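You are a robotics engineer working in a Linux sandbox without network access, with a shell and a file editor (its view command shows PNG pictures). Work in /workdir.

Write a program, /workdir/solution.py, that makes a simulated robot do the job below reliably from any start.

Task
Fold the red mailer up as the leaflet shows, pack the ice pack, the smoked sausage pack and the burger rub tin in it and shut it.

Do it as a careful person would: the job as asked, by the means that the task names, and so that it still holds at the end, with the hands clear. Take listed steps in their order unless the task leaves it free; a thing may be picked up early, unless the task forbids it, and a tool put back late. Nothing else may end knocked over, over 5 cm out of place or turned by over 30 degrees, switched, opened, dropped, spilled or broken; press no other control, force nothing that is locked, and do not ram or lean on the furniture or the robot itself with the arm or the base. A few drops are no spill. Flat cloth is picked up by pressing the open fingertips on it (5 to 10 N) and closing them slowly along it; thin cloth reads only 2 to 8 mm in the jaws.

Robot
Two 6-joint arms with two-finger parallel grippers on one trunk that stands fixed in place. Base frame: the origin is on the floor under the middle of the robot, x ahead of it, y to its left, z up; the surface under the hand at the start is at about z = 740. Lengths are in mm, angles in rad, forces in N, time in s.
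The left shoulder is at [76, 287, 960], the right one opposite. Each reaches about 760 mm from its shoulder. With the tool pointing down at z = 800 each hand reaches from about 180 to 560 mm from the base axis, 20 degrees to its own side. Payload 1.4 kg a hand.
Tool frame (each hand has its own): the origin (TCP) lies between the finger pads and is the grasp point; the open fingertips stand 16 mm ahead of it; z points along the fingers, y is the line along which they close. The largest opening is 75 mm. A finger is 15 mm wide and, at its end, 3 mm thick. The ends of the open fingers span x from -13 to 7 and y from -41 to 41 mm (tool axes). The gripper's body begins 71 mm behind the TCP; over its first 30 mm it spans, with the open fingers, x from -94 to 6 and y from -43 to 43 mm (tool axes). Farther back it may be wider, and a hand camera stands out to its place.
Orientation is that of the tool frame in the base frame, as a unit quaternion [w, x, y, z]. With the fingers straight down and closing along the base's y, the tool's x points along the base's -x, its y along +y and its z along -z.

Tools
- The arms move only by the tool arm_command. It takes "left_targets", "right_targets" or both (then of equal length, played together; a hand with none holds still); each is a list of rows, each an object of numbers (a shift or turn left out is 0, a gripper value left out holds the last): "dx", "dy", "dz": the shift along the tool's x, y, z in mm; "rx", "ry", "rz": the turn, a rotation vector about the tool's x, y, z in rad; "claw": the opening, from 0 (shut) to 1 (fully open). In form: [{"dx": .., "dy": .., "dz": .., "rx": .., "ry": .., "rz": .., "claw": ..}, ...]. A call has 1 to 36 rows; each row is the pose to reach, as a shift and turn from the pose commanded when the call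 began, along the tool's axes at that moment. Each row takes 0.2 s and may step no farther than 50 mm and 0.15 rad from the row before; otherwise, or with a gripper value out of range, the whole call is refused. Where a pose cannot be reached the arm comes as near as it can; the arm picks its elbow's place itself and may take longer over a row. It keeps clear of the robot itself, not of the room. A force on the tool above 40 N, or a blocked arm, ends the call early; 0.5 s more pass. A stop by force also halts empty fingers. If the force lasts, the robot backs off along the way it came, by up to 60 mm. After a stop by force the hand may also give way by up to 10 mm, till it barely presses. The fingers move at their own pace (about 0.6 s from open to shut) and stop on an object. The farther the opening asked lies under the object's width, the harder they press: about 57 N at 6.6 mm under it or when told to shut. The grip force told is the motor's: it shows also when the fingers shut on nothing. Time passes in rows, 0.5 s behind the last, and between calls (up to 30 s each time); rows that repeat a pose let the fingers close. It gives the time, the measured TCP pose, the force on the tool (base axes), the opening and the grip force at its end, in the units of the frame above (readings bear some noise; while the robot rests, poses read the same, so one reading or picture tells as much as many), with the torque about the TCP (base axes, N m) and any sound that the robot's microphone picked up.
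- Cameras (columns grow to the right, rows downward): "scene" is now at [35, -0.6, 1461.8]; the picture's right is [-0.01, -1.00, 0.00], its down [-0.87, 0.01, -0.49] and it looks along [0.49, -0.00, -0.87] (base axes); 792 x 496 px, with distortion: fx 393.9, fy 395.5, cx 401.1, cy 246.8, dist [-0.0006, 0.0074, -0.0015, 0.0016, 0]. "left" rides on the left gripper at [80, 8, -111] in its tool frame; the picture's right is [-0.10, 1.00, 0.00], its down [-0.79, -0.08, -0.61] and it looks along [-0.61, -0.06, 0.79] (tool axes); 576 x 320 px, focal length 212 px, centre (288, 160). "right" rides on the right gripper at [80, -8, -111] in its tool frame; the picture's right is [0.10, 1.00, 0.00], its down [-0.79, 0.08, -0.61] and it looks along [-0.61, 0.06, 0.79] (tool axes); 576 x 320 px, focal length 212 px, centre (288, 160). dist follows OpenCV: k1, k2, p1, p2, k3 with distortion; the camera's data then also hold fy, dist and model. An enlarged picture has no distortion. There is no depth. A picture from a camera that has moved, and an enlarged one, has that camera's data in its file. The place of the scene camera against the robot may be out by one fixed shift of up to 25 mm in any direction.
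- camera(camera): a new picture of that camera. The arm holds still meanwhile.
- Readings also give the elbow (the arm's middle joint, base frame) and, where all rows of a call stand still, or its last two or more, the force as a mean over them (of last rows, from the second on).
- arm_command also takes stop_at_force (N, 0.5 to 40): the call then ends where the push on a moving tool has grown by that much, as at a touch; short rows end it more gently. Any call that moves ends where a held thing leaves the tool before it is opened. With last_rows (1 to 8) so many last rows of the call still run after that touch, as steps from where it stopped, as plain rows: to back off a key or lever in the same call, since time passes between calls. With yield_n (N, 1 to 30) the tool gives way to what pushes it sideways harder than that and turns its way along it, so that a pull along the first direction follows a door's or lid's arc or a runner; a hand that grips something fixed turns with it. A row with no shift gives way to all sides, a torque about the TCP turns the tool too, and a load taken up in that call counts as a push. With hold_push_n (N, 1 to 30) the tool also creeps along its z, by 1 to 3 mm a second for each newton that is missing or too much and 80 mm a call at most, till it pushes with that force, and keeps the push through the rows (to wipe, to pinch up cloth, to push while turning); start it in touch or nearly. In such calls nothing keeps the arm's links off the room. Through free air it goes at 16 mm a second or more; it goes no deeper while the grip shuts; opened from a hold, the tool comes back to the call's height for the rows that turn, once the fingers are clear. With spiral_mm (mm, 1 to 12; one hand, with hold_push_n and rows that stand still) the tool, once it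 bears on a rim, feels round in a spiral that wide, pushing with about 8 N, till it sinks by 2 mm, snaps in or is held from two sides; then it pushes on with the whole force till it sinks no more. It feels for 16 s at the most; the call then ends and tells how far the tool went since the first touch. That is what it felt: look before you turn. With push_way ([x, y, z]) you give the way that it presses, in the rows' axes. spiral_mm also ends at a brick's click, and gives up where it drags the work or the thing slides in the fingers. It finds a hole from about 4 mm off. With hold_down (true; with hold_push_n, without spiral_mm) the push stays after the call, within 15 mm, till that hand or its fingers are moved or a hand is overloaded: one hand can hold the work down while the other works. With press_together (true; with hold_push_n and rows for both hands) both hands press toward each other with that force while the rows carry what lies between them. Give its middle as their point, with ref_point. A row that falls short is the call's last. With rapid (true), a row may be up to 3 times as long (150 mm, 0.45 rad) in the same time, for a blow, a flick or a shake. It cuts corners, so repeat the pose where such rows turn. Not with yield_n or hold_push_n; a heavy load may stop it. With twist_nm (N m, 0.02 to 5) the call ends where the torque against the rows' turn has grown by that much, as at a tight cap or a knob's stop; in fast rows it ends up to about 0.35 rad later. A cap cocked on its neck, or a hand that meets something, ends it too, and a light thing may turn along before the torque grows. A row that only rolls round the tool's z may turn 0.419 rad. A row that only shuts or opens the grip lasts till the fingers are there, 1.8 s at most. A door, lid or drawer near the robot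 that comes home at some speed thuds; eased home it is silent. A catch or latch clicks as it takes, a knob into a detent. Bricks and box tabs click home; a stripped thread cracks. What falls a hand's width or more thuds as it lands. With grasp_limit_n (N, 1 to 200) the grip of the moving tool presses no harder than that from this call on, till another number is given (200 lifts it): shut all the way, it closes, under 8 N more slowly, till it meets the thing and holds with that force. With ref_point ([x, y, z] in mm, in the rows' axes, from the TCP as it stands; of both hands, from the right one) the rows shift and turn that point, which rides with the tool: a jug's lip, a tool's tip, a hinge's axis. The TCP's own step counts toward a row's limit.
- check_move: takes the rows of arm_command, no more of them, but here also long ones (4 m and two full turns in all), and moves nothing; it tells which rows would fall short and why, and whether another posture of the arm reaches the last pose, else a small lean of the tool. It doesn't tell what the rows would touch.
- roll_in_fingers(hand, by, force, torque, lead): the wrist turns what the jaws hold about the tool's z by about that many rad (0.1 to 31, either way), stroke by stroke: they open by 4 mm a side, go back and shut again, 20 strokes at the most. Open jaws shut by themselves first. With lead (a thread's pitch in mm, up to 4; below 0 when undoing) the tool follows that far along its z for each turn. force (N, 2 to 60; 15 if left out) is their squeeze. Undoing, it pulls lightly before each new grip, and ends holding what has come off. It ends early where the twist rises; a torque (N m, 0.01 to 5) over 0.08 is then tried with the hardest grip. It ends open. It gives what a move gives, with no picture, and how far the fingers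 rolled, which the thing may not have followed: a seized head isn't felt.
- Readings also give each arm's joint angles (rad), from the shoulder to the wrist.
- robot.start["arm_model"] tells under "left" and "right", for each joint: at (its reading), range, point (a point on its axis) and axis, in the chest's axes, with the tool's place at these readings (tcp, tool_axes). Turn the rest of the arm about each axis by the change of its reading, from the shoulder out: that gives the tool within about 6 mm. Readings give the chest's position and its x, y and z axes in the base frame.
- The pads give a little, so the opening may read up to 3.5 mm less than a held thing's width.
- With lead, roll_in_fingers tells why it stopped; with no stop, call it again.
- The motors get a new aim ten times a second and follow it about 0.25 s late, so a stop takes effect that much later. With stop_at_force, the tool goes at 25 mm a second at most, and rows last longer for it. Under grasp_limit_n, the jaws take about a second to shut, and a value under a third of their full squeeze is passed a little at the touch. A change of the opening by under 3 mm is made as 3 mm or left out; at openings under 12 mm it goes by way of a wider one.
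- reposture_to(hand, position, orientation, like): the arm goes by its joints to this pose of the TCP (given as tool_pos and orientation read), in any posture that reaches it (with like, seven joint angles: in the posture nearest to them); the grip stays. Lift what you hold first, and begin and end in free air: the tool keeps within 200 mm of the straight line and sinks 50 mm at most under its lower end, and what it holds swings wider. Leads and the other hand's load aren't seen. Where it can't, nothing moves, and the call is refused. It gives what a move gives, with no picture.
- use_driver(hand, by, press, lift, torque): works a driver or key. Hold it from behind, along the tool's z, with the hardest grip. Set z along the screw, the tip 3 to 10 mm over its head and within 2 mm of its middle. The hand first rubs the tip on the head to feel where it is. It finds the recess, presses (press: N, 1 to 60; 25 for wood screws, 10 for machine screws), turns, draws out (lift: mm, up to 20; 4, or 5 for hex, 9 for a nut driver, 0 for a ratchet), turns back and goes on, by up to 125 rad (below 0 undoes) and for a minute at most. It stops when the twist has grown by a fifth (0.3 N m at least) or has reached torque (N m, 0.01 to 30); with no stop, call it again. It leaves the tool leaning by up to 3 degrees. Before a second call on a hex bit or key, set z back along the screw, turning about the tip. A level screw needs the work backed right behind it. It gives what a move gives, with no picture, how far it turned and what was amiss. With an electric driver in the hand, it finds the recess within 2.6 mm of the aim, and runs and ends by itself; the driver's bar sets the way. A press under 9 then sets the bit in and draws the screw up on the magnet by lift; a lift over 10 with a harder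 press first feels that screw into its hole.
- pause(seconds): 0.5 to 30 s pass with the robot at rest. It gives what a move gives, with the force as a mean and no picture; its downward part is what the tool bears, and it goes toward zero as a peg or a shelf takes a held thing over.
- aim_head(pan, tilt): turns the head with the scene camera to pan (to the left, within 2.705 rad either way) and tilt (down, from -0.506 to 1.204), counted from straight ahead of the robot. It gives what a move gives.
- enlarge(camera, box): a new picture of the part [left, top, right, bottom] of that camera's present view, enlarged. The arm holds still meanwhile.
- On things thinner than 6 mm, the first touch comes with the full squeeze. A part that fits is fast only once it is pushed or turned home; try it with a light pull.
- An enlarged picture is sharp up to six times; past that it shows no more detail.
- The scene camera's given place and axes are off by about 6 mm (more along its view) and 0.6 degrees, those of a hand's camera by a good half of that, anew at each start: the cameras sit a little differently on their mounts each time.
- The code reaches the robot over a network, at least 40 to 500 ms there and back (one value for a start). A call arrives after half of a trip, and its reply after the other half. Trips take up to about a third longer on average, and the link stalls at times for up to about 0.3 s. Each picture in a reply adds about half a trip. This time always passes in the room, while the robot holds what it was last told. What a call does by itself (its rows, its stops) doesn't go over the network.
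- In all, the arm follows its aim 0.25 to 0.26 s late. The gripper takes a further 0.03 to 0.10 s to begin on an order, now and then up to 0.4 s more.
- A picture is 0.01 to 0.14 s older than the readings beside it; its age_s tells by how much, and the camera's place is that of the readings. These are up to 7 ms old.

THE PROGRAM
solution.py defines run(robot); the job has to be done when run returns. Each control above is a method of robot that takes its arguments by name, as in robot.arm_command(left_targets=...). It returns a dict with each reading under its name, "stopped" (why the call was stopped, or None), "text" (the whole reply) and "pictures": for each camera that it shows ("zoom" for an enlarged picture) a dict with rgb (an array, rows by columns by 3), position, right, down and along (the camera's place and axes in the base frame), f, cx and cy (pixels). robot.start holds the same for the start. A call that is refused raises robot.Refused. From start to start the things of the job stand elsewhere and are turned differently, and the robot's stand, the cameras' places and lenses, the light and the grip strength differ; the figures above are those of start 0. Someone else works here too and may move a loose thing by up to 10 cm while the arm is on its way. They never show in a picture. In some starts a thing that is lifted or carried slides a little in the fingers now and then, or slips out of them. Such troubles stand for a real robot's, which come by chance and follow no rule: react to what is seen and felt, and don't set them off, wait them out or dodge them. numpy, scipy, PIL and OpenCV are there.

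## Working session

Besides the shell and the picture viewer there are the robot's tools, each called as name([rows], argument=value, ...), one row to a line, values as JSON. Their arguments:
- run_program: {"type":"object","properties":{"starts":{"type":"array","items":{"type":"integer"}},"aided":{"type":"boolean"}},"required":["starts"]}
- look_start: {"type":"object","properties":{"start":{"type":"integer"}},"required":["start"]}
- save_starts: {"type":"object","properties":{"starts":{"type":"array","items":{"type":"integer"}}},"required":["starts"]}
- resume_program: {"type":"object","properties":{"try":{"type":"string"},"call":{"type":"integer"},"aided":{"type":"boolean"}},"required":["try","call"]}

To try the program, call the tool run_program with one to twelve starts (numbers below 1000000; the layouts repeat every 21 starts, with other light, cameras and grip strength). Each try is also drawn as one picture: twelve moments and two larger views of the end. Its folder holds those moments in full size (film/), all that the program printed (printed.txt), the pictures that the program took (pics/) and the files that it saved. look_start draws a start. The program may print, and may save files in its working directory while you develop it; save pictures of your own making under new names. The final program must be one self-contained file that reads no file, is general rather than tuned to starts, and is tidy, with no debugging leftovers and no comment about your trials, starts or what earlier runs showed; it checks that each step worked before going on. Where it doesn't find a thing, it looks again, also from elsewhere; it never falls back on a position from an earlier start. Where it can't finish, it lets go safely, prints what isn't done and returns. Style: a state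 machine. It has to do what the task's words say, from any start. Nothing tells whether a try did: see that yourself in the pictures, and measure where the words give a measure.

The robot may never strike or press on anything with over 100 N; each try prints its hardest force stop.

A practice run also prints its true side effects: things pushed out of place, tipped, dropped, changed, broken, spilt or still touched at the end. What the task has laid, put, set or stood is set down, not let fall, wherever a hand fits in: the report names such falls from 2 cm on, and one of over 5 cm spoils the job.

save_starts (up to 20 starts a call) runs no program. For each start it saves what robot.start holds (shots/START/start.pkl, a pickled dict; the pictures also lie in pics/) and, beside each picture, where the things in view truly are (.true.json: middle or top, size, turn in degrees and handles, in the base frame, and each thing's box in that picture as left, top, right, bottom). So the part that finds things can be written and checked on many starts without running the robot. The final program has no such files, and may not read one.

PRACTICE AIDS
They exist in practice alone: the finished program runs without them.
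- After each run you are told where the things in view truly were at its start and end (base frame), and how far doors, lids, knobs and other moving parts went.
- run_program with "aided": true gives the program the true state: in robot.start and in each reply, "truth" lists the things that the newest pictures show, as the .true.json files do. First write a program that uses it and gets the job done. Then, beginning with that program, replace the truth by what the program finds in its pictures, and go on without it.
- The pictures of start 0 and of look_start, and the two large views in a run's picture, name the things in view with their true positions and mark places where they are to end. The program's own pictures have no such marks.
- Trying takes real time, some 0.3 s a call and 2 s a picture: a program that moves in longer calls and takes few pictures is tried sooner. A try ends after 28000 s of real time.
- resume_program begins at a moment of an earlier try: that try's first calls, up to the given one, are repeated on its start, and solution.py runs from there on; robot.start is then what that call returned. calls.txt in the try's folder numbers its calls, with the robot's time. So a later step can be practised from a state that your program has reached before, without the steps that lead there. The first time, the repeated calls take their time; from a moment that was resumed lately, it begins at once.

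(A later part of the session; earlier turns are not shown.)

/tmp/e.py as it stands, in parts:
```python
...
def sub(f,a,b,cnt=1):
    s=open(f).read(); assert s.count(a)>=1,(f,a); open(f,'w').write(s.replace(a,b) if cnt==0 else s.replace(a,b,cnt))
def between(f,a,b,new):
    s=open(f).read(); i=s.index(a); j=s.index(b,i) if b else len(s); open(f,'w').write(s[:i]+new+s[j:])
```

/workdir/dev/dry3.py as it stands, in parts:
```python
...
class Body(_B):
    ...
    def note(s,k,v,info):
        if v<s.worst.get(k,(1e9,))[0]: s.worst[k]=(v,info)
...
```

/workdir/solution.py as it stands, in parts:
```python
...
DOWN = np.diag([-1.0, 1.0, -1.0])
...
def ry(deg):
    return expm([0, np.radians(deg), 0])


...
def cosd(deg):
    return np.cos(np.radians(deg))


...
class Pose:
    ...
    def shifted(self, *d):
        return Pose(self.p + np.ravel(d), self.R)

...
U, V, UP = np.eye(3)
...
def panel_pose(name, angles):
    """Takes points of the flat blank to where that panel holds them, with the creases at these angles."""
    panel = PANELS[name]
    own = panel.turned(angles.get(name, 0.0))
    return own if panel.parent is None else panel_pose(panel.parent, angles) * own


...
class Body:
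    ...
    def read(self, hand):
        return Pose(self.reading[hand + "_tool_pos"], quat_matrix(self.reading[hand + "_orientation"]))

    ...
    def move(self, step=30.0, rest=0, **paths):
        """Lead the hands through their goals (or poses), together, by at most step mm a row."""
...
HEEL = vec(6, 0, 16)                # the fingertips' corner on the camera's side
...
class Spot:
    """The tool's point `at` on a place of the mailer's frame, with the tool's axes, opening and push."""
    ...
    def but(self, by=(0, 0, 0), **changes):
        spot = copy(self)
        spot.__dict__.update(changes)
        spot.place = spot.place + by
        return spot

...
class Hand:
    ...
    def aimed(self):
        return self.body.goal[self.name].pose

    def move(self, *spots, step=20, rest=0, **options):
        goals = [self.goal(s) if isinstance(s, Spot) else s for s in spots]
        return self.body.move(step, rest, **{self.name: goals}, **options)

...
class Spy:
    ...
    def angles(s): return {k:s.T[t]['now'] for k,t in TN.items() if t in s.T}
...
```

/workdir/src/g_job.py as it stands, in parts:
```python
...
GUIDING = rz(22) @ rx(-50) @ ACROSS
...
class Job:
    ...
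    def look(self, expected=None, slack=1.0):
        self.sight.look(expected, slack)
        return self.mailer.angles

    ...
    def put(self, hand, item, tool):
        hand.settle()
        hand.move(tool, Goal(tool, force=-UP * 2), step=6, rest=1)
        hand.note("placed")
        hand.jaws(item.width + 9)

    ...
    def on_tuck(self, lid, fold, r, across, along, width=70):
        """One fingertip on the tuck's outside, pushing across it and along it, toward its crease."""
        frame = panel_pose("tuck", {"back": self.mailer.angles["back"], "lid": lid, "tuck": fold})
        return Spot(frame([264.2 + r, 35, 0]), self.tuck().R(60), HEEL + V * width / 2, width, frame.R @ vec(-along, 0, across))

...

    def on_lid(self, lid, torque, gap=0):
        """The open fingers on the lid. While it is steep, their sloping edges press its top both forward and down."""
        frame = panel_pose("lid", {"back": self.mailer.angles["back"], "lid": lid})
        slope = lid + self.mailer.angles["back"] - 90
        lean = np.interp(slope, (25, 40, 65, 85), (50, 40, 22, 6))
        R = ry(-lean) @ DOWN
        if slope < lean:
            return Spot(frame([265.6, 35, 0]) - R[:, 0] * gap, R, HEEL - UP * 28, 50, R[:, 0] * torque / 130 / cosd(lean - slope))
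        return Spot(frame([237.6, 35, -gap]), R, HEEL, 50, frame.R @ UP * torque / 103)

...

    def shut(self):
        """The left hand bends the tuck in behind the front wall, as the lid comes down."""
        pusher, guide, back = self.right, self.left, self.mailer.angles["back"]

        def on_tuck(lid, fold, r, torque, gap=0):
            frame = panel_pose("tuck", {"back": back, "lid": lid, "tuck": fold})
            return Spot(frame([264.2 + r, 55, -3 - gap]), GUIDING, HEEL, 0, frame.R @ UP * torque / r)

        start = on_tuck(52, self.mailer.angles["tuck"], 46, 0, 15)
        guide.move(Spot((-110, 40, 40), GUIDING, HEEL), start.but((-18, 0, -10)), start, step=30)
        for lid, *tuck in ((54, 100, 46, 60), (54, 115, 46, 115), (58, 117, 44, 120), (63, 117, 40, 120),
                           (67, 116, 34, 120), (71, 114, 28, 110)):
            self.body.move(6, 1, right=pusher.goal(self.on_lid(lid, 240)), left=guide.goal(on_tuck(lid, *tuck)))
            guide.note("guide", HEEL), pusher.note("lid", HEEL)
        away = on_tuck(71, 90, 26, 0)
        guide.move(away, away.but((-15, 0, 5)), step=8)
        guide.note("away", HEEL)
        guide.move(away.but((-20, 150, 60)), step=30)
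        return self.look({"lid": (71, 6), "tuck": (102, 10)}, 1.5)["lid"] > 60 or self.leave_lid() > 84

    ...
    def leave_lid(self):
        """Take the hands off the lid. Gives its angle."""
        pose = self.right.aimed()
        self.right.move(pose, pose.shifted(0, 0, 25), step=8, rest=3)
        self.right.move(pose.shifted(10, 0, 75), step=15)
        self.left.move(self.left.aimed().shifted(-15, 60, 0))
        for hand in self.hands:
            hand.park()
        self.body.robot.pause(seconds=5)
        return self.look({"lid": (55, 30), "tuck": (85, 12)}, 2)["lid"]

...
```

```bash
cd /workdir; cat src/f_sight.py src/c_xitems.py src/c0_mailer.py dev/h3.py; cat tools/sum.sh tools/lg.sh
```

```text
# ---------------------------------------------------------------- what the robot knows of the table

# Poses of the left hand from which its camera sees the blank: place, then pitch, roll and turn.
SURVEY = ((370, 240, 820, 5, -45, -85), (320, 200, 870, -30, -15, -125), (340, 0, 870, -45, -50, -115),
          (430, 60, 840, -50, -45, -65), (330, 110, 890, -35, -15, -30), (290, 110, 840, -30, -35, 55),
          (370, 40, 830, -50, 20, 45), (440, 20, 840, 5, -10, 20), (310, 210, 870, 20, -45, 35),
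          (380, 80, 900, -10, -10, -40), (460, 30, 900, -25, 20, -120))
GAZES = ((0.0, 1.08), (0.4, 1.0), (-0.4, 1.0))
MIDDLE = vec(450, 0, TABLE)


class Mailer:
    """What is known of the mailer: its frame and the angles of its creases."""

    def __init__(self):
        self.pose = None
        self.angles = dict.fromkeys(CREASES, 0.0)

    def state(self):
        return np.r_[self.pose.p[:2], self.pose.yaw(), [self.angles[name] for name in CREASES]]

    def off(self, pose):
        """How far (mm, degrees) the mailer lies from a pose."""
        return np.linalg.norm(self.pose.p - pose.p), abs(wrap(self.pose.yaw() - pose.yaw()))


class Sight:
    """Finds things with the cameras, and learns from the flat blank how the cameras and arms truly lie."""

    def __init__(self, body, mailer):
        self.body, self.mailer = body, mailer
        self.gaze = self.table_colour = None

    def aim_head(self, gaze):
        self.body.robot.aim_head(pan=gaze[0], tilt=gaze[1])
        return self.body.scene()

    def find_blank(self):
        body = self.body
        body.head_turn, body.head_shift = np.eye(3), np.zeros(3)
        for self.gaze in GAZES:
            blank, match = search_blank(self.aim_head(self.gaze))
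            view = body.scene(blank(EDGE_POINTS))
            camera, _, count = fit_blank(view, blank)
            if match > 0.5 and count > 120:
                break
        else:
            return False
        turn = np.degrees(logm(camera.R @ view.pose.R.T)[2])
        level = Pose(view.pose.p * (1 - UP), rz(-turn)) * Pose(-camera.p * (1 - UP), np.eye(3))
        self.mailer.pose, camera = level * blank, level * camera
        body.head_shift, body.head_turn = camera.p - view.pose.p, view.pose.R.T @ camera.R
        beside = view.at(camera).project(self.mailer.pose(EDGE_POINTS + 15 * EDGE_NORMALS))
        self.table_colour = np.nanmedian([sample(view.rgb[..., c].astype("f4"), beside) for c in range(3)], 1)
        body.scene()
        return True

    def calibrate(self, hand):
        """Look at the blank from many postures. Tells whether the sightings agree."""
        body, name, arm, shots = self.body, hand.name, self.body.arm[hand.name], []

        def sight(view, q, read):
            expected = arm.true_pose(q, read) * arm.true_mount(view.mount)
            camera, spread, count = fit_blank(view.at(expected), self.mailer.pose)
            if count > 50:
                arm.sightings.append((q, read, view.mount, camera, spread))

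        arm.sightings, arm.tip_sightings = [], []
        for x, y, z, pitch, roll, turn in SURVEY:
            try:
                hand.move(Goal(hand.own(Pose([x, y, z], ry(pitch) @ rx(roll) @ rz(turn) @ DOWN)), 75), step=45, rest=1)
            except OutOfReach:
                continue
            shots.append((body.hand_view(name), body.joints(name), body.read(name)))
            sight(*shots[-1])
            body.recalibrate(name)
        hand.move(hand.own(Pose([350, 250, 950], ry(-12) @ DOWN)), hand.parking, step=45)
        views = [shot[0] for shot in shots]
        tips = find_fingertips(views, views[0].mount) if views else None
        if tips is not None:
            arm.tip_sightings.append((views[0].at(None), views[0].mount, FINGERTIPS, tips))
        for _ in range(2):
            arm.sightings = []
            for shot in shots:
                sight(*shot)
            body.recalibrate(name)
        misses = [np.linalg.norm(seen.p - (arm.true_pose(q, read) * arm.true_mount(mount)).p)
                  for q, read, mount, seen, _ in arm.sightings]
        hand.note("misses %s" % np.round(misses, 1))
        return sum(miss < 4 for miss in misses) >= 7

    def recentre(self):
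        """Shift the common frame to where the arms reckon their hands to be."""
        body = self.body
        shift = (1 - UP) * np.mean([read.p - arm.true_pose(q, read).p
                                    for arm in body.arm.values() for q, read, *_ in arm.sightings], 0)
        self.mailer.pose, body.head_shift = self.mailer.pose.shifted(shift), body.head_shift + shift
        for name, arm in body.arm.items():
            arm.terms[22:25] += shift
            body.goal[name].pose = body.goal[name].pose.shifted(shift)
        body.scene()

    def look(self, expected=None, slack=1.0):
        """Measure the mailer anew. expected gives, for the creases that may have moved, a guess and its spread."""
        mailer = self.mailer
        guess, spread = mailer.state(), np.r_[vec(6, 6, 2) * slack, np.full(len(CREASES), 3.0)]
        for name, (angle, unsure) in (expected or {}).items():
            k = 3 + CREASES.index(name)
            guess[k], spread[k] = angle, unsure
        around = np.vstack(Shape(guess).outlines + [mailer.pose(rectangle(300, 420))])
        fit = MailerFit(self.body.scene(np.vstack([around + 30 * way for way in (U, -U, V, -V)])), self.table_colour)
        state, _ = fit.fit(guess, spread)
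        if fit.agreement(state) < 0.93:
            wide = MailerFit(self.body.scene(), self.table_colour)
            guess = wide.search(guess)
            fit = MailerFit(self.body.scene(np.vstack(Shape(guess).outlines)), self.table_colour)
            state, _ = fit.fit(guess, np.maximum(spread, np.r_[8, 8, 3, np.full(len(CREASES), 8)]))
        mailer.pose = Pose([*state[:2], TABLE], rz(state[2]))
        mailer.angles.update(zip(CREASES, state[3:]))
        self.last = (fit, guess, spread, state)

    def find(self, item):
        """Look for a thing all over the table, if need be with the head turned."""
        least = 0.85 if item.band else 0.65
        pose = item.search(self.body.scene(), self.table_colour, MIDDLE, (300, 680), least)
        if pose is None:
            for gaze in GAZES:
                pose = pose or item.search(self.aim_head(gaze), self.table_colour, MIDDLE, (330, 760), least)
            self.aim_head(self.gaze)
        item.pose = pose
        return pose is not None

    def find_below(self, hand, item):
        """The pose of a thing that the hand has come over, from the hand's camera."""
        pose = item.search(self.body.hand_view(hand.name), self.table_colour, item.pose.p, (60, 60), 0.5)
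        if pose is not None and pose.R[:, 0] @ item.pose.R[:, 0] < 0:
            pose = pose * Pose(np.zeros(3), rz(180))
        return pose

    def colours(self, points):
        """The colours that the last whole picture has at these points."""
        view = self.body.whole
        pixels = view.project(points)
        return np.nan_to_num(np.stack([sample(view.rgb[..., c].astype("f4"), pixels) for c in range(3)], -1))

    def bare(self, points):
        colours = self.colours(points)
        return is_table(colours, self.table_colour, 0.05) & (colours.sum(-1) < 1.3 * self.table_colour.sum())


# ---------------------------------------------------------------- the things to pack

def rectangle(length, width):
    return np.array([(a * length / 2, b * width / 2, 0) for a, b in ((1, 1), (-1, 1), (-1, -1), (1, -1))])


def filled(shape, corners):
    corners = np.round(np.clip(corners, -4000, 4000) * 16).astype("i4")
    return cv2.fillPoly(np.zeros(shape, "u1"), [corners], 1, shift=4).astype("f4")


class Item:
    """A thing to pack: its size, its colour, and the pose of the middle of its underside, with x along it."""

    height = 18.0

    def __init__(self, name, length, width, tint, band=0.0):
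        self.name, self.length, self.width, self.band = name, length, width, band
        self.tint, self.pose = vec(*tint), None

    def outline(self, pose=None, margin=0.0):
        return (pose or self.pose)(rectangle(self.length + 2 * margin, self.width + 2 * margin))

    def coloured(self, rgb, table_colour):
        """Where a picture has this thing's colour, be it paled by its white print."""
        tints, way = chroma(rgb) - chroma(table_colour), self.tint - chroma(table_colour)
        share = tints @ way / (way @ way)
        aside = np.linalg.norm(tints - share[..., None] * way, axis=-1)
        return (share > 0.42) & (share < 1.4) & (aside < 0.08) & (rgb.sum(-1) > 50)

    def match(self, view, table_colour, middle, reach, cell, yaws):
        half = int(96 / cell)
        xs, ys = (np.arange(m - r - half * cell, m + r + half * cell + 1, cell) for m, r in zip(middle, reach))
        top = view.top_view(xs, ys, middle[2] + 0.75 * self.height)
        own = self.coloured(top, table_colour).astype("f4")
        bare = (is_table(top, table_colour, 0.06) | (redness(top) > 0.25)) * (1 - own)
        best = (None, -np.inf)
        for yaw in yaws:
            def patch(length, width):
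                return filled((2 * half + 1,) * 2, (rectangle(length, width) @ rz(yaw).T)[:, 1::-1] / cell + half)

            whole, band = patch(self.length, self.width), patch(self.band, self.width) * (self.band > 0)
            ring = patch(self.length + 30, self.width + 30) - patch(self.length + 8, self.width + 8)
            body, band, ring, whole = (m / (m.sum() + 1) for m in (whole * (1 - band), band, ring, whole))
            match = (cv2.matchTemplate(own, body - ring - 0.5 * band, cv2.TM_CCORR)
                     + cv2.matchTemplate(bare, 0.4 * (ring - whole), cv2.TM_CCORR))
            i, j = np.unravel_index(match.argmax(), match.shape)
            if match[i, j] > best[1]:
                best = (Pose([xs[i + half], ys[j + half], middle[2]], rz(yaw)), match[i, j])
        return best

    def search(self, view, table_colour, middle, reach, least):
        """The thing's pose, if it shows within reach (along x and y) of middle."""
        pose, _ = self.match(view, table_colour, middle, reach, 3.0, range(0, 180, 8))
        pose, self.score = self.match(view, table_colour, pose.p, (6, 6), 1.0, pose.yaw() + np.arange(-7.5, 8, 1.5))
        return pose if self.score > least else None


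class Band(Item):
    """The pale band round the sausages, which shows in the red box where they do not."""

    def coloured(self, rgb, table_colour):
        return (np.abs(chroma(rgb) - self.tint) < (0.09, 0.06)).all(-1) & (rgb.sum(-1) > 150)


def make_items():
    return [Item("ice pack", 108, 55, (-0.18, 0.15)), Item("smoked sausage pack", 145, 45, (0.22, -0.03), 48),
            Item("burger rub tin", 85, 54, (-0.25, -0.18))]


# ---------------------------------------------------------------- the mailer
# Mailer frame: origin in the middle of the floor, on the table; U to the lid, V to the left.

U, V, UP = np.eye(3)
CARD = 2.8


class Panel:
    """A flat piece of the blank that hangs on its parent by a crease."""

    def __init__(self, parent, hinge, out, outline):
        self.parent, self.hinge, self.out = parent, vec(*hinge, CARD / 2), out
        self.axis = np.cross(out, UP)
        self.outline = np.array([(u, v, CARD / 2) for u, v in outline], float)

    def turned(self, angle):
        R = expm(self.axis * np.radians(angle))
        return Pose(self.hinge - R @ self.hinge, R)


def make_panels():
    def both_sides(half):
        return half + [(u, -v) for u, v in half[::-1] if v]

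    panels = {
        "floor": Panel(None, (0, 0), U, both_sides([(-66.5, 108.2), (66.5, 108.2)])),
        "front": Panel("floor", (-66.5, 0), -U, both_sides([(-123.5, 0), (-127, 8), (-134.1, 11), (-134.1, 105), (-66.5, 105)])),
        "back": Panel("floor", (66.5, 0), U, both_sides([(66.5, 105), (134.9, 105)])),
        "lid": Panel("back", (134.9, 0), U, both_sides([(134.9, 97.5), (264.2, 97.5)])),
        "tuck": Panel("lid", (264.2, 0), U, both_sides([(264.2, 92.1), (303.7, 92.1), (312.1, 90.4), (319.3, 85.6),
                                                        (324, 78.4), (325.7, 70)]))}
    ear = [(70, 105), (70, 163), (74.5, 167.2), (116.7, 167.2), (130, 142), (132.7, 105)]
    wing = [(137.8, 97.5), (139.5, 107.5), (146, 120), (159.5, 134.3), (174, 145.5), (192, 155.8), (236.8, 155.8),
            (256.6, 97.5)]
    for hand, s in SIDE.items():
        for name, parent, outline in (
                ("front ear", "front", [(-u, v) for u, v in ear]),
                ("back ear", "back", ear),
                ("outer", "floor", [(-67.9, 108.2), (-67.9, 176.2), (67.9, 176.2), (67.9, 108.2)]),
                ("top", hand + " outer", [(-66, 176.2), (-66, 183.1), (66, 183.1), (66, 176.2)]),
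                ("inner", hand + " top", [(-63.5, 183.1), (-60.4, 248.8), (60.4, 248.8), (63.5, 183.1)]),
                ("wing", "lid", wing)):
            panels[hand + " " + name] = Panel(parent, (0, s * outline[0][1]), s * V, [(u, s * v) for u, v in outline])
    return panels


PANELS = make_panels()


def panel_pose(name, angles):
    """Takes points of the flat blank to where that panel holds them, with the creases at these angles."""
    panel = PANELS[name]
    own = panel.turned(angles.get(name, 0.0))
    return own if panel.parent is None else panel_pose(panel.parent, angles) * own

import json, pickle, time, traceback, base64, zlib, sys
np.set_printoptions(precision=1, suppress=True, linewidth=220)
LOG = open('log.txt', 'w')
def say(*a): print(*a, file=LOG, flush=True)
TN={'front':'front wall','back':'back wall','lid':'lid','tuck':'tuck flap'}
for _h in HANDS: TN.update({_h+' front ear':_h+' front ear',_h+' back ear':_h+' back ear',_h+' outer':_h+' outer wall',_h+' top':_h+' wall top',_h+' inner':_h+' inner wall',_h+' wing':_h+' lid wing'})
def short(n): return ''.join(w[0].upper() for w in n.split()[:-1])+n.split()[-1]
class Spy:
    def __init__(s, robot):
        s._r = robot; s.start = robot.start; s.Refused = robot.Refused; s.T = {}; s.n = 0; s.clock = 0; s.new={}; s.said={}; s.off=Pose(np.zeros(3),np.eye(3)); s.note(robot.start)
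    def note(s, r):
        if r.get('truth'): s.new = {t['name'].replace('red mailer ', ''): t for t in r['truth']}; s.T.update(s.new)
        s.clock = r.get('clock', s.clock)
    def __getattr__(s, name):
        f = getattr(s._r, name)
        def g(**k):
            s.n += 1; r = f(**k); s.note(r)
            if r.get('stopped'): say('  STOP', s.n, r['stopped'].replace('stopped in row','').replace('the held thing left the tool; the commanded pose is now the measured one','LEFT'))
            extra = [l[:300] for l in r['text'].split('\n') if 'sound' in l or 'heard' in l or 'of reach' in l]
            if extra: say('  TEXT', s.n, ' '.join(extra)[:160])
            return r
        return g
    def angles(s): return {k:s.T[t]['now'] for k,t in TN.items() if t in s.T}
    def box(s): m=s.T['red mailer']; return s.off*Pose([*m['centre'][:2],740],rz(m['yaw']+90))
    def item(s,name): t=s.T[name]; return s.off*Pose([*t['centre'][:2],740],rz(t['yaw']))
    def tab(s,h):
        a=s.angles()
        if h+' inner' not in a: return ''
        p=panel_pose(h+' inner',a)([35,SIDE[h]*252.5,1.4])
        return 'o%.1f t%.1f i%.1f tab %.1f,%.1f'%(a[h+' outer'],a[h+' top'],a[h+' inner'],abs(p[1]),p[2])
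    def changes(s):
        if 'red mailer' not in s.T: return ''
        m=s.T['red mailer']; now={short(k):round(v) for k,v in s.angles().items()}; out=[]
            if abs(v-s.said.get(k,0))>=2: out.append('%s=%d'%(k,v)); s.said[k]=v
        b=s.box(); p=np.array([*b.p[:2],m['centre'][2]-740,b.yaw(),m.get('tilt') or 0])
        if np.abs(p-s.said.get('@',0)).max()>=1.5: out.append('@%d,%d,%d,%d t%d'%tuple(p)); s.said['@']=p
        for k in ('ice pack','smoked sausage pack','burger rub tin'):
            if k in s.T:
                t=s.T[k]; b=s.item(k); p=np.array([*b.p[:2],t['centre'][2]-740,b.yaw(),t.get('tilt') or 0])
                if np.abs(p-s.said.get(k,0)).max()>=2.5: out.append(k[:3]+'@%d,%d,%d,%d t%d'%tuple(p)); s.said[k]=p
        return ' '.join(out)
def save(name, view): cv2.imwrite(name + '.jpg', view.rgb[..., ::-1], [cv2.IMWRITE_JPEG_QUALITY, 95])
def plain(o):
    if isinstance(o,dict): return {k:plain(v) for k,v in o.items() if k not in('robot','pictures','truth','last','sightings','tip_sightings','text') and not (k in('body','mailer') and 'flat_place' not in o) and not (k in HANDS and 'flat_place' in o)}
    if isinstance(o,(list,tuple)): return type(o)(plain(v) for v in o)
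    if isinstance(o,View): return {'__c':'View',**plain(dict(o.__dict__,rgb=np.zeros_like(o.rgb) if o.rgb is not None else None))}
    if type(o).__name__ in globals() and hasattr(o,'__dict__') and not isinstance(o,Counter): return {'__c':type(o).__name__,**plain(o.__dict__)}
    return o
def unplain(o):
    if isinstance(o,dict):
        d={k:unplain(v) for k,v in o.items() if k!='__c'}
        if '__c' not in o: return d
        c=globals()[o['__c']]; r=c.__new__(c); r.__dict__.update(d); return r
    if isinstance(o,(list,tuple)): return type(o)(unplain(v) for v in o)
    return o
def fmt(v): return ','.join('%.0f'%a for a in v)
def hand_note(s,tag,at=TIP):
    b=s.body; M=s.mirror; g=M@s.mailer.pose.inv()(s.aimed()(M@at)); p=s.place(at)
    say(b.robot.n,s.name[0],tag,'at',fmt(p),'err',fmt(p-g),'F',fmt(M@s.mailer.pose.R.T@b.reading[s.name+'_wrist_force']),'w%.0f/%.0f'%(s.width(),b.reading[s.name+'_grasp_force']),'|',b.robot.changes())
Hand.note=hand_note
_look=Sight.look
def look(s,expected=None,slack=1.0):
    r=s.body.robot; m=s.mailer; _look(s,expected,slack); fit,guess,spread,state=s.last; t=''
    true=None
    if 'red mailer' in r.T:
        b,a=r.box(),r.angles(); true=np.r_[b.p[:2],b.yaw(),[a.get(c,0) for c in CREASES]]; e=state-true; e[2]=wrap(e[2])
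        t='d%.1f,%.1f,%.1f '%tuple(e[:3])+' '.join('%s%+.0f'%(short(c),e[3+k]) for k,c in enumerate(CREASES) if abs(e[3+k])>3.5)
    else: t=' '.join('%s=%d'%(short(c),m.angles[c]) for c in (expected or {}))+' @%s,%.0f'%(fmt(state[:2]),state[2])
    v=fit.view; save('%04d_scene'%r.n,v); pickle.dump(dict(pose=plain(v.pose),f=v.f,centre=v.centre,guess=guess,spread=spread,state=state,true=true,colour=s.table_colour,tilt=r.T.get('red mailer',{}).get('tilt')),open('%04d_scene.pkl'%r.n,'wb'))
    say(r.n,'look',t,'ag%.2f'%fit.agreement(state),'|',r.changes())
Sight.look=look
def _wrap_after(name):
    f=getattr(Sight,name)
    def g(s,*a):
        o=f(s,*a); r=s.body.robot
        if 'red mailer' in r.T and s.mailer.pose is not None:
            r.off=Pose(np.zeros(3),np.eye(3)); r.off=s.mailer.pose*r.box().inv(); say(r.n,name,'off',r.off([400,0,0])-[400,0,0],'%.1f'%r.off.yaw())
        return o
    setattr(Sight,name,g)
_wrap_after('find_blank'); _wrap_after('recentre')
_search=Item.search
def search(s,view,colour,middle,reach,least):
    p=_search(s,view,colour,middle,reach,least); r=SPY[0]; t=''
    if p is not None and s.name in r.T: b=r.item(s.name); t='d%s,%.0f'%(fmt((p.p-b.p)[:2]),wrap(p.yaw()-b.yaw(),180))
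    say(r.n,'search',s.name[:3],'%.2f'%s.score,t,'' if p is None else '@%s,%.0f'%(fmt(p.p[:2]),p.yaw()))
    save('%04d_%s'%(r.n,s.name[:3]),view); pickle.dump(dict(pose=plain(view.pose),f=view.f,centre=view.centre,colour=colour,middle=middle,true=plain(r.item(s.name)) if s.name in r.T else None),open('%04d_%s.pkl'%(r.n,s.name[:3]),'wb'))
    return p
Item.search=search
SPY=[None]
def run(robot):
    r=SPY[0]=Spy(robot)
    try:
        m=Machine(r)
        key=round(robot.start['clock'],2) if RESUME else None
        if RESUME:
            ds=[pickle.loads(zlib.decompress(base64.b64decode(x))) for x in RESUME]
            d=min(ds,key=lambda d:np.abs(np.r_[d['j']]-np.r_[robot.start['left_joint angles'],robot.start['right_joint angles']]).sum())
    except Exception:
        if not RESUME: raise
        ds=[pickle.loads(zlib.decompress(base64.b64decode(x))) for x in RESUME]
        d=min(ds,key=lambda d:np.abs(np.r_[d['j']]-np.r_[robot.start['left_joint angles'],robot.start['right_joint angles']]).sum()); m=Machine.__new__(Machine); m.robot=r
    try:
        if RESUME:
            j=m.job=unplain(d['x']); j.body.robot=r; j.__dict__.setdefault('stack',4*U); r.n,r.T,r.off=d['n'],d['T'],unplain(d['off']); r.changes(); j.left,j.right=j.hands
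            for h in j.hands+[j.sight]: h.body,h.mailer=j.body,j.mailer
            order=list(STATES); m.to_do=order[order.index(FROM or d['next']):]; m.tries=Counter()
        k=0
        while m.to_do and m.to_do[0]!=UNTIL:
            st=m.to_do[0]; t0=time.process_time(); go=m.advance(); k+=1; ok=st not in m.to_do; b=m.job.body
            pickle.dump({'x':plain(m.job),'n':r.n,'T':r.T,'off':plain(r.off),'next':m.to_do and m.to_do[0],'j':list(b.reading['left_joint angles'])+list(b.reading['right_joint angles'])},open('ck%d.pk'%r.n,'wb'))
            say('==',st,'ok' if ok else 'FAILED','call',r.n,'t%.0f'%r.clock,'cpu%.0f'%(time.process_time()-t0))
            if not go: say('GAVE UP'); break
    except Exception: say('EXC',[l.strip()[-40:] for l in traceback.format_exc().split('\n') if 'line' in l][1:6],traceback.format_exc().split('\n')[-2][:400])
_print=print
def print(*a,**k):
    if 'file' in k: _print(*a,**k)
    else: say('PRINT',*[str(x)[:400] for x in a])
#!/bin/bash
# sum.sh RUN : one line per start: failed states and the last one
cd /workdir; for d in runs/$1_*; do echo "${d#runs/}: $(grep -E '^(==.*FAILED|GAVE|EXC|PRINT)' $d/log.txt | sed -e 's/^== //' -e 's/ FAILED call / F@/' -e 's/ t[0-9]* cpu[0-9]*//' | cut -c1-${2:-200} | tr '\n' ';') last: $(grep '^==' $d/log.txt | tail -1 | cut -c4-)"; done
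#!/bin/bash
# lg.sh RUNDIR FROM_REGEX [TO_REGEX] [width]
sed -n "/$2/,${3:+/$3/}${3:-\$}p" /dev/null 2>/dev/null
awk -v a="$2" -v b="$3" '$0~a{p=1} p{print} p&&b!=""&&$0~b{exit}' /workdir/runs/$1/log.txt | sed -E 's/ [LR](Fear|Bear|inner|top)[-+][0-9]+//g' | cut -c1-${4:-160}
```

```bash
cd /workdir; cat dev/dry3.py; cat /tmp/e.py; cat dev/coll.py | head -70
```

```text
# offline dry run: python3 dev/dry3.py "x y yaw,..." first_state until_state [start numbers of run 057 for calibration]
import sys,pickle,glob,os
os.chdir('/tmp'); W='/workdir/'
for f in sorted(glob.glob(W+'src/*.py'))+[W+'dev/coll.py',W+'dev/chk.py']: exec(compile(open(f).read(),f[9:],'exec'))
import traceback
RAD=np.array([45,45,45,40,30,14,12,15,8,7,8,5,5.])
START=pickle.load(open(W+'shots/5/start.pkl','rb'))
class Dummy:
    n=0;clock=0;T={};start=START;Refused=KeyboardInterrupt
    def tab(s,h): return ''
    def __getattr__(s,k): return lambda **a: {'text':''}
_B=Body
def true_q(a,pose,q): return a.ik(pose.shifted(-a.terms[22:25]),q,a.limits+np.radians([-12,12]))[0]
class Body(_B):
    def __init__(s,r):
        _B.__init__(s,r); s.worst={}; s.rows=0; s.calls=0
    def pose(s,h): return s.goal[h].pose if hasattr(s,'goal') else _B.pose(s,h)
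    def joints(s,h): return s.posture[h] if hasattr(s,'goal') else _B.joints(s,h)
    def width(s,h): return s.goal[h].width if hasattr(s,'goal') else 75
    def scene(s,*a): pass
    def note(s,k,v,info):
        if v<s.worst.get(k,(1e9,))[0]: s.worst[k]=(v,info)
    def send(s,rows,o):
        n=len(next(iter(rows.values()))); s.rows+=n; s.calls+=1; s.reading=dict(s.reading,text='heard: click',stopped=None)
        if J.state.startswith('lock'): s.clicks+=1
        for i in range(n):
            for h,r in rows.items(): s.command[h],s.posture[h],s.goal[h]=r[i]
            C={h:caps(s.arm[h],s.posture[h],s.goal[h].width/75) for h in HANDS}
            d=segdist(C['left'],C['right'])-RAD[:,None]-RAD; k=d.argmin(); s.note('arms',d.min(),NAMES[k//13]+'/'+NAMES[k%13])
            for h in rows:
                a,q=s.arm[h],s.posture[h]; lim=a.limits.copy(); lim[2,0]=np.radians(25)
                m=np.degrees(np.minimum(q-lim[:,0],lim[:,1]-q)); s.note('joint',m.min(),h[0]+str(m.argmin()+1))
                P=C[h][2:,0,None]+(C[h][2:,1]-C[h][2:,0])[:,None]*np.linspace(0,1,5)[:,None]
                d=np.hypot(np.maximum(P[...,0]-165,0),np.maximum(np.abs(P[...,2]-833)-36,0)).min(1)-RAD[2:]; s.note('body',d.min(),h[0]+NAMES[2+d.argmin()])
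                G=caps(a,true_q(a,s.goal[h].pose,q),s.goal[h].width/75); d=G[:9,:,2].min(1)-RAD[:9]-740; s.note('table',d.min(),h[0]+NAMES[d.argmin()])
                y=s.goal[h].width/2+24; d=s.goal[h].pose(np.array([[a_,b_*y,c_] for a_,c_ in((6,-60),(-95,-55),(-55,-35)) for b_ in(1,-1)]))[:,2].min()-740; s.note('table',d,h[0]+'knuckle')
                if LEAFON and h=='left':
                    for k,l in LEAF.items(): d,n_=leaf_dist(G,l); s.note('L%d'%k,d-10,n_)
                if WATCH:
                    s.note('armlid',arm_clear(a,q,J.mailer.pose,J.mailer.angles),h[0])
                    for nme,(d,part) in clear(J.mailer.pose.inv()*s.goal[h].pose,s.goal[h].width,J.mailer.angles).items():
                        if nme!='table' and any(w in nme for w in WATCH): s.note(short(nme),d,h[0]+part)
        return True
_aim=Arm.aim
def aim(s,*a):
    o=_aim(s,*a)
    if s.given>1 and J and not J.probing: J.body.note('given',-s.given,s.name[0])
    return o
Arm.aim=aim
_reaches=Body.reaches
def reaches(s,*a):
    J.probing=True; o=_reaches(s,*a); J.probing=False; return o
Body.reaches=reaches
LEAF={14:(626,395,-105),18:(590,462,-83),7:(620,483,-107),8:(688,397,-102)}; LEAFON=os.environ.get('LEAF')
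def leaf_dist(K,l):
    F=Pose([l[0],l[1],740],rz(l[2]+90))*Pose([-96,0,0],ry(-63))
    P=F.inv()(K[:,0,None]+(K[:,1]-K[:,0])[:,None]*np.linspace(0,1,8)[:,None])
    d=np.linalg.norm(P-np.clip(P,[0,-210,-3],[297,210,0]),axis=-1).min(1)-RAD; return d.min(),NAMES[d.argmin()]
WATCH=os.environ.get('WATCH','').split(',') if os.environ.get('WATCH') else []
SLACK=float(os.environ.get('SLACK',6))
def rep(tag):
    b=J.body; lim={'arms':30,'body':10,'joint':2,'table':15,'given':-3}
    t=' '.join('%s=%d(%s)%s'%(k,v,i,'!!' if v<lim.get(k,0) else '') for k,(v,i) in b.worst.items() if v<lim.get(k,0)+SLACK)
    if t: print('  ',J.state,':',tag,t)
    b.worst={}
Hand.note=lambda s,tag,*a: rep(s.name[0]+' '+tag)
Hand.holds=lambda s,w: True
AFTER={'lift_front':{'front':22},'grip_front':{'front':70},'crease_back':{'back':24},'stand_front':{'front':88},'raise_back':{'back':58,'right wing':18},'clamp':{'back':90}}
for h in HANDS: AFTER['lift_side '+h]={h+' inner':22}; AFTER['leave_side '+h]={h+' outer':90}; AFTER['raise_side '+h]={h+' inner':50,h+' outer':53}; AFTER['turn_wing '+h]={h+' wing':47}; AFTER['press_wing '+h]={h+' wing':98}; AFTER['front_ear '+h]={h+' front ear':86}; AFTER['back_ear '+h]={h+' back ear':86}
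AFTER['flatten_wing right']={'right wing':0}; AFTER['fold_tuck']={'tuck':78}; AFTER['lower_lid']={'lid':50}; AFTER['shut']={'lid':76,'tuck':100}; AFTER['press_home']={'lid':91}
def look(s,expected=None,slack=1):
    rep('look')
    for k,(v,_) in (expected or {}).items(): s.mailer.angles[k]=AFTER.get(J.state,{}).get(k,v)
Sight.look=look
IT={'ice pack':(523,-243,84),'smoked sausage pack':(309,390,0),'burger rub tin':(394,-354,-58)}
def find(s,i): i.pose=i.pose or Pose([*IT[i.name][:2],740],rz(IT[i.name][2])); i.score=1; return True
Sight.find=find; Sight.find_below=lambda s,h,i:i.pose; Sight.bare=lambda s,p:np.ones(len(p),bool); Job.in_box=lambda s,i:i.pose
J=None
def dry(pose,first,until,terms=None):
    global J
    m=Machine(Dummy()); J=m.job; J.state=''; J.probing=False
    if terms:
        for h in HANDS: J.body.arm[h].terms=np.array(terms[h]); J.body.recal=None; J.body.goal[h].pose=J.body.arm[h].true_pose(J.body.posture[h],J.body.command[h])
    J.mailer.pose=Pose([pose[0],pose[1],740],rz(pose[2])); J.flat_place=FLAT_PLACES[int(os.environ.get('FP',0))]; J.body.move(45,left=J.left.parking,right=J.right.parking); J.body.worst={}; order=list(STATES)
    for i,st in enumerate(order[:order.index(until) if until in order else None]):
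        if i>=order.index(first):
            J.state=st; r0=J.body.rows
            try:
                subjects = dict(zip(HANDS + ("ice", "sausage", "tin"), J.hands + J.items)); step,*words=st.split()
                ok=getattr(J,step)(*[subjects[w] for w in words]); rep('end')
                if not ok: print('  FALSE',st)
            except OutOfReach as e: print('  FAIL',st,e,[l.strip()[-40:] for l in traceback.format_exc().split('\n') if 'src/' in l][:2]); break
        J.mailer.angles.update(AFTER.get(st,{}))
    print('  rows',J.body.rows,'calls',J.body.calls)
if __name__=='__main__':
    TERMS=pickle.load(open(W+'dev/terms.pkl','rb')) if len(sys.argv)>4 else {}
    for s in sys.argv[4:] or [None]:
        for pose in sys.argv[1].split(','):
            print('box',pose,'cal',s); dry([float(a) for a in pose.split()],sys.argv[2],sys.argv[3],s and TERMS[int(s)])
import re
def sub(f,a,b,cnt=1):
    s=open(f).read(); assert s.count(a)>=1,(f,a); open(f,'w').write(s.replace(a,b) if cnt==0 else s.replace(a,b,cnt))
def between(f,a,b,new):
    s=open(f).read(); i=s.index(a); j=s.index(b,i) if b else len(s); open(f,'w').write(s[:i]+new+s[j:])
# capsule model of the robot (offline design aid)
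def segdist(A,B):
    """A (n,2,3), B (m,2,3) -> (n,m)"""
    p=A[:,None,0]; d1=A[:,None,1]-p; q=B[None,:,0]; d2=B[None,:,1]-q; r=p-q
    a=(d1*d1).sum(-1)+1e-9; e=(d2*d2).sum(-1)+1e-9; f=(d2*r).sum(-1); c=(d1*r).sum(-1); b=(d1*d2).sum(-1)
    s=np.clip((b*f-c*e)/(a*e-b*b+1e-6),0,1); t=np.clip((b*s+f)/e,0,1); s=np.clip((b*t-c)/a,0,1)
    return np.linalg.norm(r+d1*s[...,None]-d2*t[...,None],axis=-1)
NAMES=['upper','fore','wrist','j5','motor','plateA','plateB','cam','stalk','fing+','fing-','back+','back-']
def caps(arm,q,w):
    T,ax,P=arm.chain(q); y=w*37.5
    j5=P[4]+ax[4]*((T([-45,0,-170])-P[4])@ax[4])
    C=[(P[1],P[2]),(P[2],P[3]),(P[3],P[4]),(j5,j5+ax[4]*SIDE[arm.name]*60)]
    C+=[T(np.array(s,float)) for s in [((-45,0,-100),(-45,0,-170)),((-80,-30,-75),(-80,30,-75)),((-10,-30,-75),(-10,30,-75)),((83,0,-116),(83,0,-116)),((0,0,-117),(70,0,-117)),
       ((0,y+2,10),(-5,y+12,-55)),((0,-y-2,10),(-5,-y-12,-55)),((0,y+2,10),(-80,y+12,-55)),((0,-y-2,10),(-80,-y-12,-55))]]
    return np.array(C)
```

```bash
cd /workdir; tools/lg.sh 063_start10 "== release right" "" 170 | head -40; echo; tools/lg.sh 063_start7 "== release right" "" 170 | head -40
```

```text
== release right ok call 926 t978 cpu0
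930 r lower at 73,36,199 err 1,1,-1 F 2,-2,1 w50/0 | 
932 r lower at 59,36,199 err 0,1,-2 F -1,3,-0 w50/0 | lid=4
934 r lower at 41,35,197 err -1,0,-1 F 1,0,2 w50/0 | back=91 lid=10
936 r lower at 29,35,194 err 2,0,-0 F 3,-1,2 w50/0 | lid=16
938 r lower at 14,35,189 err 4,0,2 F 3,-0,2 w50/0 | lid=23
940 r lower at -3,35,181 err 3,0,3 F 1,1,1 w50/0 | lid=30 @390,3,1,0 t0
942 r lower at -2,35,147 err -1,-0,0 F 2,-1,1 w50/0 | lid=39 @388,2,1,0 t0 ice@388,-1,12,-90 t0 smo@383,8,30,88 t0 bur@374,0,48,88 t0
944 r lower at -14,35,135 err -3,0,-1 F 1,0,1 w50/0 | lid=35 @358,2,1,-2 t0 ice@361,-2,12,-92 t0 smo@357,8,30,86 t0 bur@349,0,48,86 t0
945 look d11.0,-1.4,6.9 lid+5 ag0.99 | 
== lower_lid ok call 945 t992 cpu0
949 l guide at -73,59,98 err -7,4,-6 F -3,1,1 w0/41 | tuck=104 @342,0,1,-7 t0 ice@346,-4,12,-96 t0 smo@342,6,30,82 t0 bur@334,0,48,82 t0
949 r lid at -8,34,135 err 12,-1,5 F 3,1,3 w50/0 | 
951 l guide at -61,59,93 err -5,4,-5 F -3,0,-0 w0/41 | lid=33 tuck=115 @340,0,1,-9 t0
951 r lid at -8,34,135 err 13,-1,6 F 4,-0,2 w50/0 | 
953 l guide at -60,60,85 err -4,5,-4 F -3,2,1 w0/42 | lid=37 @342,0,1,-11 t0 ice@346,-4,12,-99 t0 smo@344,5,30,79 t0 bur@335,0,48,79 t0
953 r lid at -11,34,131 err 15,-1,10 F 0,1,3 w50/0 | 
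955 l guide at -61,61,78 err -3,6,-4 F -4,3,3 w0/42 | lid=41
955 r lid at -11,34,123 err 19,-1,10 F 1,2,2 w50/0 | 
957 l guide at -61,62,75 err -2,7,-5 F -3,2,1 w0/42 | @343,0,1,-13 t0
957 r lid at -11,33,120 err 22,-2,13 F 3,1,3 w50/0 | 
959 l guide at -61,62,74 err 1,7,-3 F -3,2,1 w0/41 | lid=43
959 r lid at -6,33,113 err 29,-2,13 F 3,1,5 w50/0 | 
961 l away at -89,59,83 err -2,4,-4 F -2,0,1 w0/42 | tuck=96 @335,0,1,-13 t0 ice@341,-5,12,-100 t0 smo@339,5,30,78 t0 bur@331,0,48,78 t0
966 look d0.7,1.3,-0.3 lid+25 tuck+22 ag1.00 | lid=32 tuck=82 @311,6,1,-16 t0 ice@318,1,12,-103 t0 smo@316,12,30,75 t0 bur@308,6,48,75 t0
== shut FAILED call 966 t1009 cpu2
GAVE UP

== release right ok call 903 t1114 cpu0
907 r lower at 71,35,201 err 3,0,-0 F 1,-1,1 w50/0 | 
909 r lower at 55,35,200 err 1,0,-0 F 2,-2,1 w50/0 | lid=4
911 r lower at 38,35,198 err -0,0,0 F 2,-1,2 w50/0 | back=91 lid=11
913 r lower at 26,35,195 err 3,-0,2 F 2,-0,3 w50/0 | lid=16
915 r lower at 10,34,189 err 4,-1,3 F 2,-1,2 w50/0 | lid=24
917 r lower at -8,34,179 err 2,-1,3 F 1,1,2 w50/0 | lid=33
919 r lower at -5,34,146 err -1,-1,1 F -2,4,0 w50/0 | lid=41
921 r lower at -13,34,135 err 1,-1,1 F 0,1,2 w50/0 | lid=49
922 look d0.2,0.5,0.1 ag1.00 | 
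== lower_lid ok call 922 t1132 cpu0
926 l guide at -65,56,107 err -0,1,0 F -3,-1,0 w0/44 | lid=54 tuck=96
926 r lid at -19,37,130 err -1,2,-1 F 1,-0,2 w50/0 | 
928 l guide at -54,56,100 err 0,1,-0 F -4,-0,0 w0/45 | tuck=112
928 r lid at -21,36,129 err -2,1,-1 F -0,1,1 w50/0 | 
930 l guide at -51,55,93 err 3,0,2 F -2,1,0 w0/45 | lid=59 tuck=114 @392,-2,1,-2 t0
930 r lid at -23,33,124 err 1,-2,1 F 0,1,1 w50/0 | 
932 l guide at -51,55,87 err 5,-0,3 F -2,1,0 w0/44 | lid=62
932 r lid at -24,32,117 err 4,-3,3 F -1,1,3 w50/0 | 
934 l guide at -51,55,85 err 7,0,3 F -3,-0,0 w0/44 | lid=64 @395,-2,1,-3 t0 ice@394,-5,12,-92 t0 smo@389,-1,30,87 t0
934 r lid at -25,31,113 err 6,-4,5 F -1,0,3 w50/0 | 
936 l guide at -50,56,85 err 11,1,6 F -3,2,2 w0/45 | lid=69 tuck=107 @398,-2,1,-5 t0 smo@392,0,30,86 t0 bur@385,-6,48,-94 t0
936 r lid at -25,30,106 err 8,-5,5 F -2,2,2 w50/1 | 
938 l away at -85,54,88 err 1,-1,-1 F 1,-1,-2 w0/44 | tuck=104 ice@397,-5,12,-94 t0
941 look d0.4,-2.0,0.1 ag1.00 | 
== shut ok call 941 t1152 cpu0
943 r lid at -35,33,94 err -1,-2,-2 F -3,0,0 w50/0 | lid=76 tuck=101
945 r lid at -37,33,83 err -0,-2,-3 F -2,1,2 w50/0 | lid=82 tuck=96
947 r lid at -38,32,76 err 0,-3,-0 F -4,2,3 w50/0 | lid=86 tuck=94
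949 r lid at -38,33,68 err 0,-2,-3 F -0,-1,2 w50/0 | lid=90 tuck=89
951 r lid at -38,33,66 err -0,-2,-3 F -0,-0,7 w50/0 | 
953 r lid at -38,33,64 err 0,-2,-3 F 2,-4,16 w50/0 | 
955 r lid at -38,34,63 err -0,-1,-5 F -2,-1,22 w50/0 | 
958 r off at -33,35,93 err -0,0,-4 F -2,1,-1 w50/0 | 
966 look d0.2,-4.6,0.0 Louter-4 ag1.00 | 
== press_home ok call 966 t1187 cpu0
```

```bash
cd /workdir; for s in 1 0 4 6 8 18; do echo S$s; tools/lg.sh 063_start$s "== release right" "== lower_lid" 120 | tail -n +5; done
```

```text
S1
885 r lower at 29,35,194 err 3,-0,1 F 3,-2,3 w50/0 | lid=16
887 r lower at 13,35,189 err 4,-0,2 F 2,-1,2 w50/0 | lid=23
889 r lower at -4,35,181 err 3,-0,3 F 0,1,2 w50/0 | lid=31 @389,-2,2,0 t0
891 r lower at -4,35,145 err -2,-0,-0 F -0,1,1 w50/0 | lid=38 @382,-3,1,-2 t0 ice@385,-4,12,-91 t0 smo@377,1,30,86 t0
893 r lower at -15,35,133 err -4,0,-2 F 1,1,3 w50/0 | lid=32 @350,-2,1,-4 t0 ice@358,-2,12,-92 t0 smo@351,2,30,84 t0
894 look d21.7,-2.5,2.1 lid+13 ag0.94 | 
== lower_lid ok call 894 t1004 cpu0
S0
918 r lower at 29,36,195 err 3,1,1 F 2,-1,3 w50/0 | lid=16
920 r lower at 15,36,190 err 5,1,3 F 2,-0,3 w50/0 | lid=22
922 r lower at -5,35,180 err 1,0,2 F -2,4,0 w50/0 | lid=32
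924 r lower at -3,34,147 err -1,-1,1 F -1,2,1 w50/0 | lid=41 @392,0,1,2 t0
926 r lower at -13,35,137 err -2,-0,1 F 1,-2,2 w50/0 | lid=50
927 look d0.4,0.0,0.3 ag1.00 | 
== lower_lid ok call 927 t1183 cpu0
S4
924 r lower at 28,35,194 err 1,0,0 F 3,-1,2 w50/0 | lid=16
926 r lower at 12,35,189 err 3,0,2 F 2,-1,3 w50/0 | lid=23
928 r lower at -4,35,180 err 2,0,2 F 0,1,-0 w50/0 | lid=32
930 r lower at -3,35,147 err -1,-0,1 F 0,1,2 w50/0 | lid=39 @386,-1,1,-1 t0 ice@387,-1,12,-90 t0 smo@381,4,30,86 t0 bur@
932 r lower at -11,34,137 err 0,-1,2 F -0,1,2 w50/0 | lid=46
933 look d0.6,-0.2,0.4 ag1.00 | 
== lower_lid ok call 933 t1135 cpu0
S6
909 r lower at 31,36,193 err 2,1,-2 F 3,-1,3 w50/0 | lid=15
911 r lower at 16,36,188 err 3,1,-0 F 2,-2,2 w50/0 | lid=22
913 r lower at -3,36,180 err 1,1,2 F 1,1,2 w50/0 | lid=30 @386,3,1,0 t0
915 r lower at -1,36,148 err -2,1,1 F 1,1,1 w50/0 | lid=38
917 r lower at -11,34,138 err -1,-1,1 F -0,0,1 w50/0 | lid=46
918 look d0.5,-0.9,-0.1 ag1.00 | 
== lower_lid ok call 918 t1092 cpu0
S8
887 r lower at 28,35,193 err 2,0,-1 F 1,1,-0 w50/0 | lid=16
889 r lower at 13,35,188 err 3,0,1 F 1,-0,3 w50/0 | lid=23
891 r lower at -3,35,181 err 3,0,3 F -0,2,-1 w50/0 | lid=30 @383,-5,2,0 t0
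893 r lower at -2,35,147 err -1,-0,1 F -1,1,2 w50/0 | lid=40
895 r lower at -11,33,137 err 1,-2,1 F -3,4,0 w50/0 | lid=47
896 look d0.4,1.0,0.7 ag1.00 | 
== lower_lid ok call 896 t1026 cpu0
S18
952 r lower at 29,35,196 err 4,-0,3 F 3,-1,2 w50/0 | lid=15
954 r lower at 11,35,190 err 4,-0,4 F 3,1,3 w50/1 | lid=23
956 r lower at -7,35,180 err 1,0,3 F 1,1,1 w50/0 | lid=33
958 r lower at -4,35,146 err -1,0,0 F 0,1,0 w50/0 | lid=39 @381,-3,1,-2 t0 ice@382,-3,12,87 t0 smo@376,-4,30,-93 t0 bur@
960 r lower at -10,34,137 err 2,-1,2 F 4,-2,1 w50/0 | lid=45
961 look d-0.1,-0.2,-0.7 ag1.00 | 
== lower_lid ok call 961 t1080 cpu0
```

```bash
cd /workdir; cat > /tmp/p.py <<'EOF'
exec(open('/tmp/e.py').read())
f='src/g_job.py'
between(f,'    def on_lid(self, lid, torque, gap=0):','    def shut(self):','''    def over_lid(self, lid, torque, gap=0):
        """The open fingers' sloping edges on the lid's top: they press down more than forward, so the box stays put."""
        frame, R = panel_pose("lid", {"back": self.mailer.angles["back"], "lid": lid}), ry(-55) @ DOWN
        force = torque / 130 / cosd(145 - lid - self.mailer.angles["back"])
        return Spot(frame([265.6, 35, 0]) - R[:, 0] * gap, R, HEEL - UP * 28, 50, R[:, 0] * force)

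    def on_lid(self, lid, torque):
        """The open fingertips on the lid's face."""
        frame = panel_pose("lid", {"back": self.mailer.angles["back"], "lid": lid})
        lean = np.interp(lid + self.mailer.angles["back"] - 90, (40, 65, 85), (40, 22, 6))
        return Spot(frame([237.6, 35, 0]), ry(-lean) @ DOWN, HEEL, 50, frame.R @ UP * torque / 103)

    def lower_lid(self):
        """The right hand leads the lid down till the tuck hangs over the front wall."""
        hand, lid = self.right, self.mailer.angles["lid"]
        if lid < 45:
            start = self.over_lid(lid, 0, 25)
            hand.move(start.but((0, 130, 0)), start, step=40)
            hand.move(self.over_lid(lid, 0), step=8)
            for angle in (6, 13, 20, 28, 36, 44, 51, 57):
                if angle > lid:
                    spot = self.over_lid(angle, np.clip(20 * (angle - lid), 60, 240))
                    hand.move(spot, step=8, rest=1)
                    hand.note("lower", spot.at)
        else:
            start = self.on_lid(lid, 0)
            hand.move(start.but((0, 130, 60)), start.but((15, 0, 20)), step=40)
        hand.move(self.on_lid(57, 240), step=8, rest=1)
        hand.note("lower", HEEL)
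        return self.look({"lid": (52, 6)})["lid"] > 42 or self.leave_lid() > 84

''')
sub(f,'''        start = on_tuck(52, self.mailer.angles["tuck"], 46, 0, 15)
        guide.move(Spot((-110, 40, 40), GUIDING, HEEL), start.but((-18, 0, -10)), start, step=30)
        for lid, *tuck in ((54, 100, 46, 60), (54, 115, 46, 115), (58, 117, 44, 120), (63, 117, 40, 120),''','''        start = on_tuck(self.mailer.angles["lid"] + 2, self.mailer.angles["tuck"], 46, 0, 15)
        guide.move(start.but((-30, 150, 20)), start.but((-18, 0, 0)), step=40)
        guide.move(start, step=20)
        for lid, *tuck in ((56, 100, 46, 60), (56, 115, 46, 115), (59, 117, 44, 120), (63, 117, 40, 120),''')
sub(f,'''        self.left.move(self.left.aimed().shifted(-15, 60, 0))
''','')
EOF
python3 /tmp/p.py; grep -n "def shut" -A22 dev/src_ctx8/g_job.py | head -5; sed -n '/def shut/,/def press_home/p' runs/063_start7/solution.py 2>/dev/null | head -30; ls runs/063_start7 | grep -v -E "jpg|pk"; python3 dev/dry3.py "386 0 0,378 -5 -3,394 5 3" lower_lid end
```

```text
426:    def shut(self):
427-        pusher, guide, back = self.right, self.left, self.mailer.angles["back"]
428-
429-        def on_tuck(lid, fold, r, torque, gap=0):
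430-            frame = panel_pose("tuck", {"back": back, "lid": lid, "tuck": fold})
    def shut(self):
        pusher, guide, back = self.right, self.left, self.mailer.angles["back"]

        def on_tuck(lid, fold, r, torque, gap=0):
            frame = panel_pose("tuck", {"back": back, "lid": lid, "tuck": fold})
            return Spot(frame([264.2 + r, 55, -3 - gap]), rz(22) @ rx(-50) @ ACROSS, HEEL, 0, frame.R @ UP * torque / r)

        start = on_tuck(52, self.mailer.angles["tuck"], 46, 0, 15)
        guide.move(start.but((-10, 120, 30)), start, step=35)
        for lid, fold, r, torque in ((52, 100, 46, 60), (53, 115, 46, 115), (58, 117, 44, 120), (63, 117, 40, 120), (67, 116, 34, 120), (71, 114, 28, 110)):
            self.body.move(6, 1, **{pusher.name: pusher.goal(self.on_lid(lid, 240)), guide.name: guide.goal(on_tuck(lid, fold, r, torque))})
            guide.note("guide", HEEL), pusher.note("lid", HEEL)
        away = on_tuck(71, 90, 26, 0)
        guide.move(away, away.but((-15, 0, 5)), step=8)
        guide.note("away", HEEL)
        guide.move(away.but((-20, 150, 60)), step=30)
        return self.look({"lid": (72, 10), "tuck": (100, 12)}, 1.5)["lid"] > 60

    def press_home(self):
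calls.txt
film
film.png
log.txt
pics
printed.txt
solution.py
box 386 0 0 cal None
  rows 200 calls 34
box 378 -5 -3 cal None
  rows 199 calls 34
box 394 5 3 cal None
  rows 198 calls 34
```

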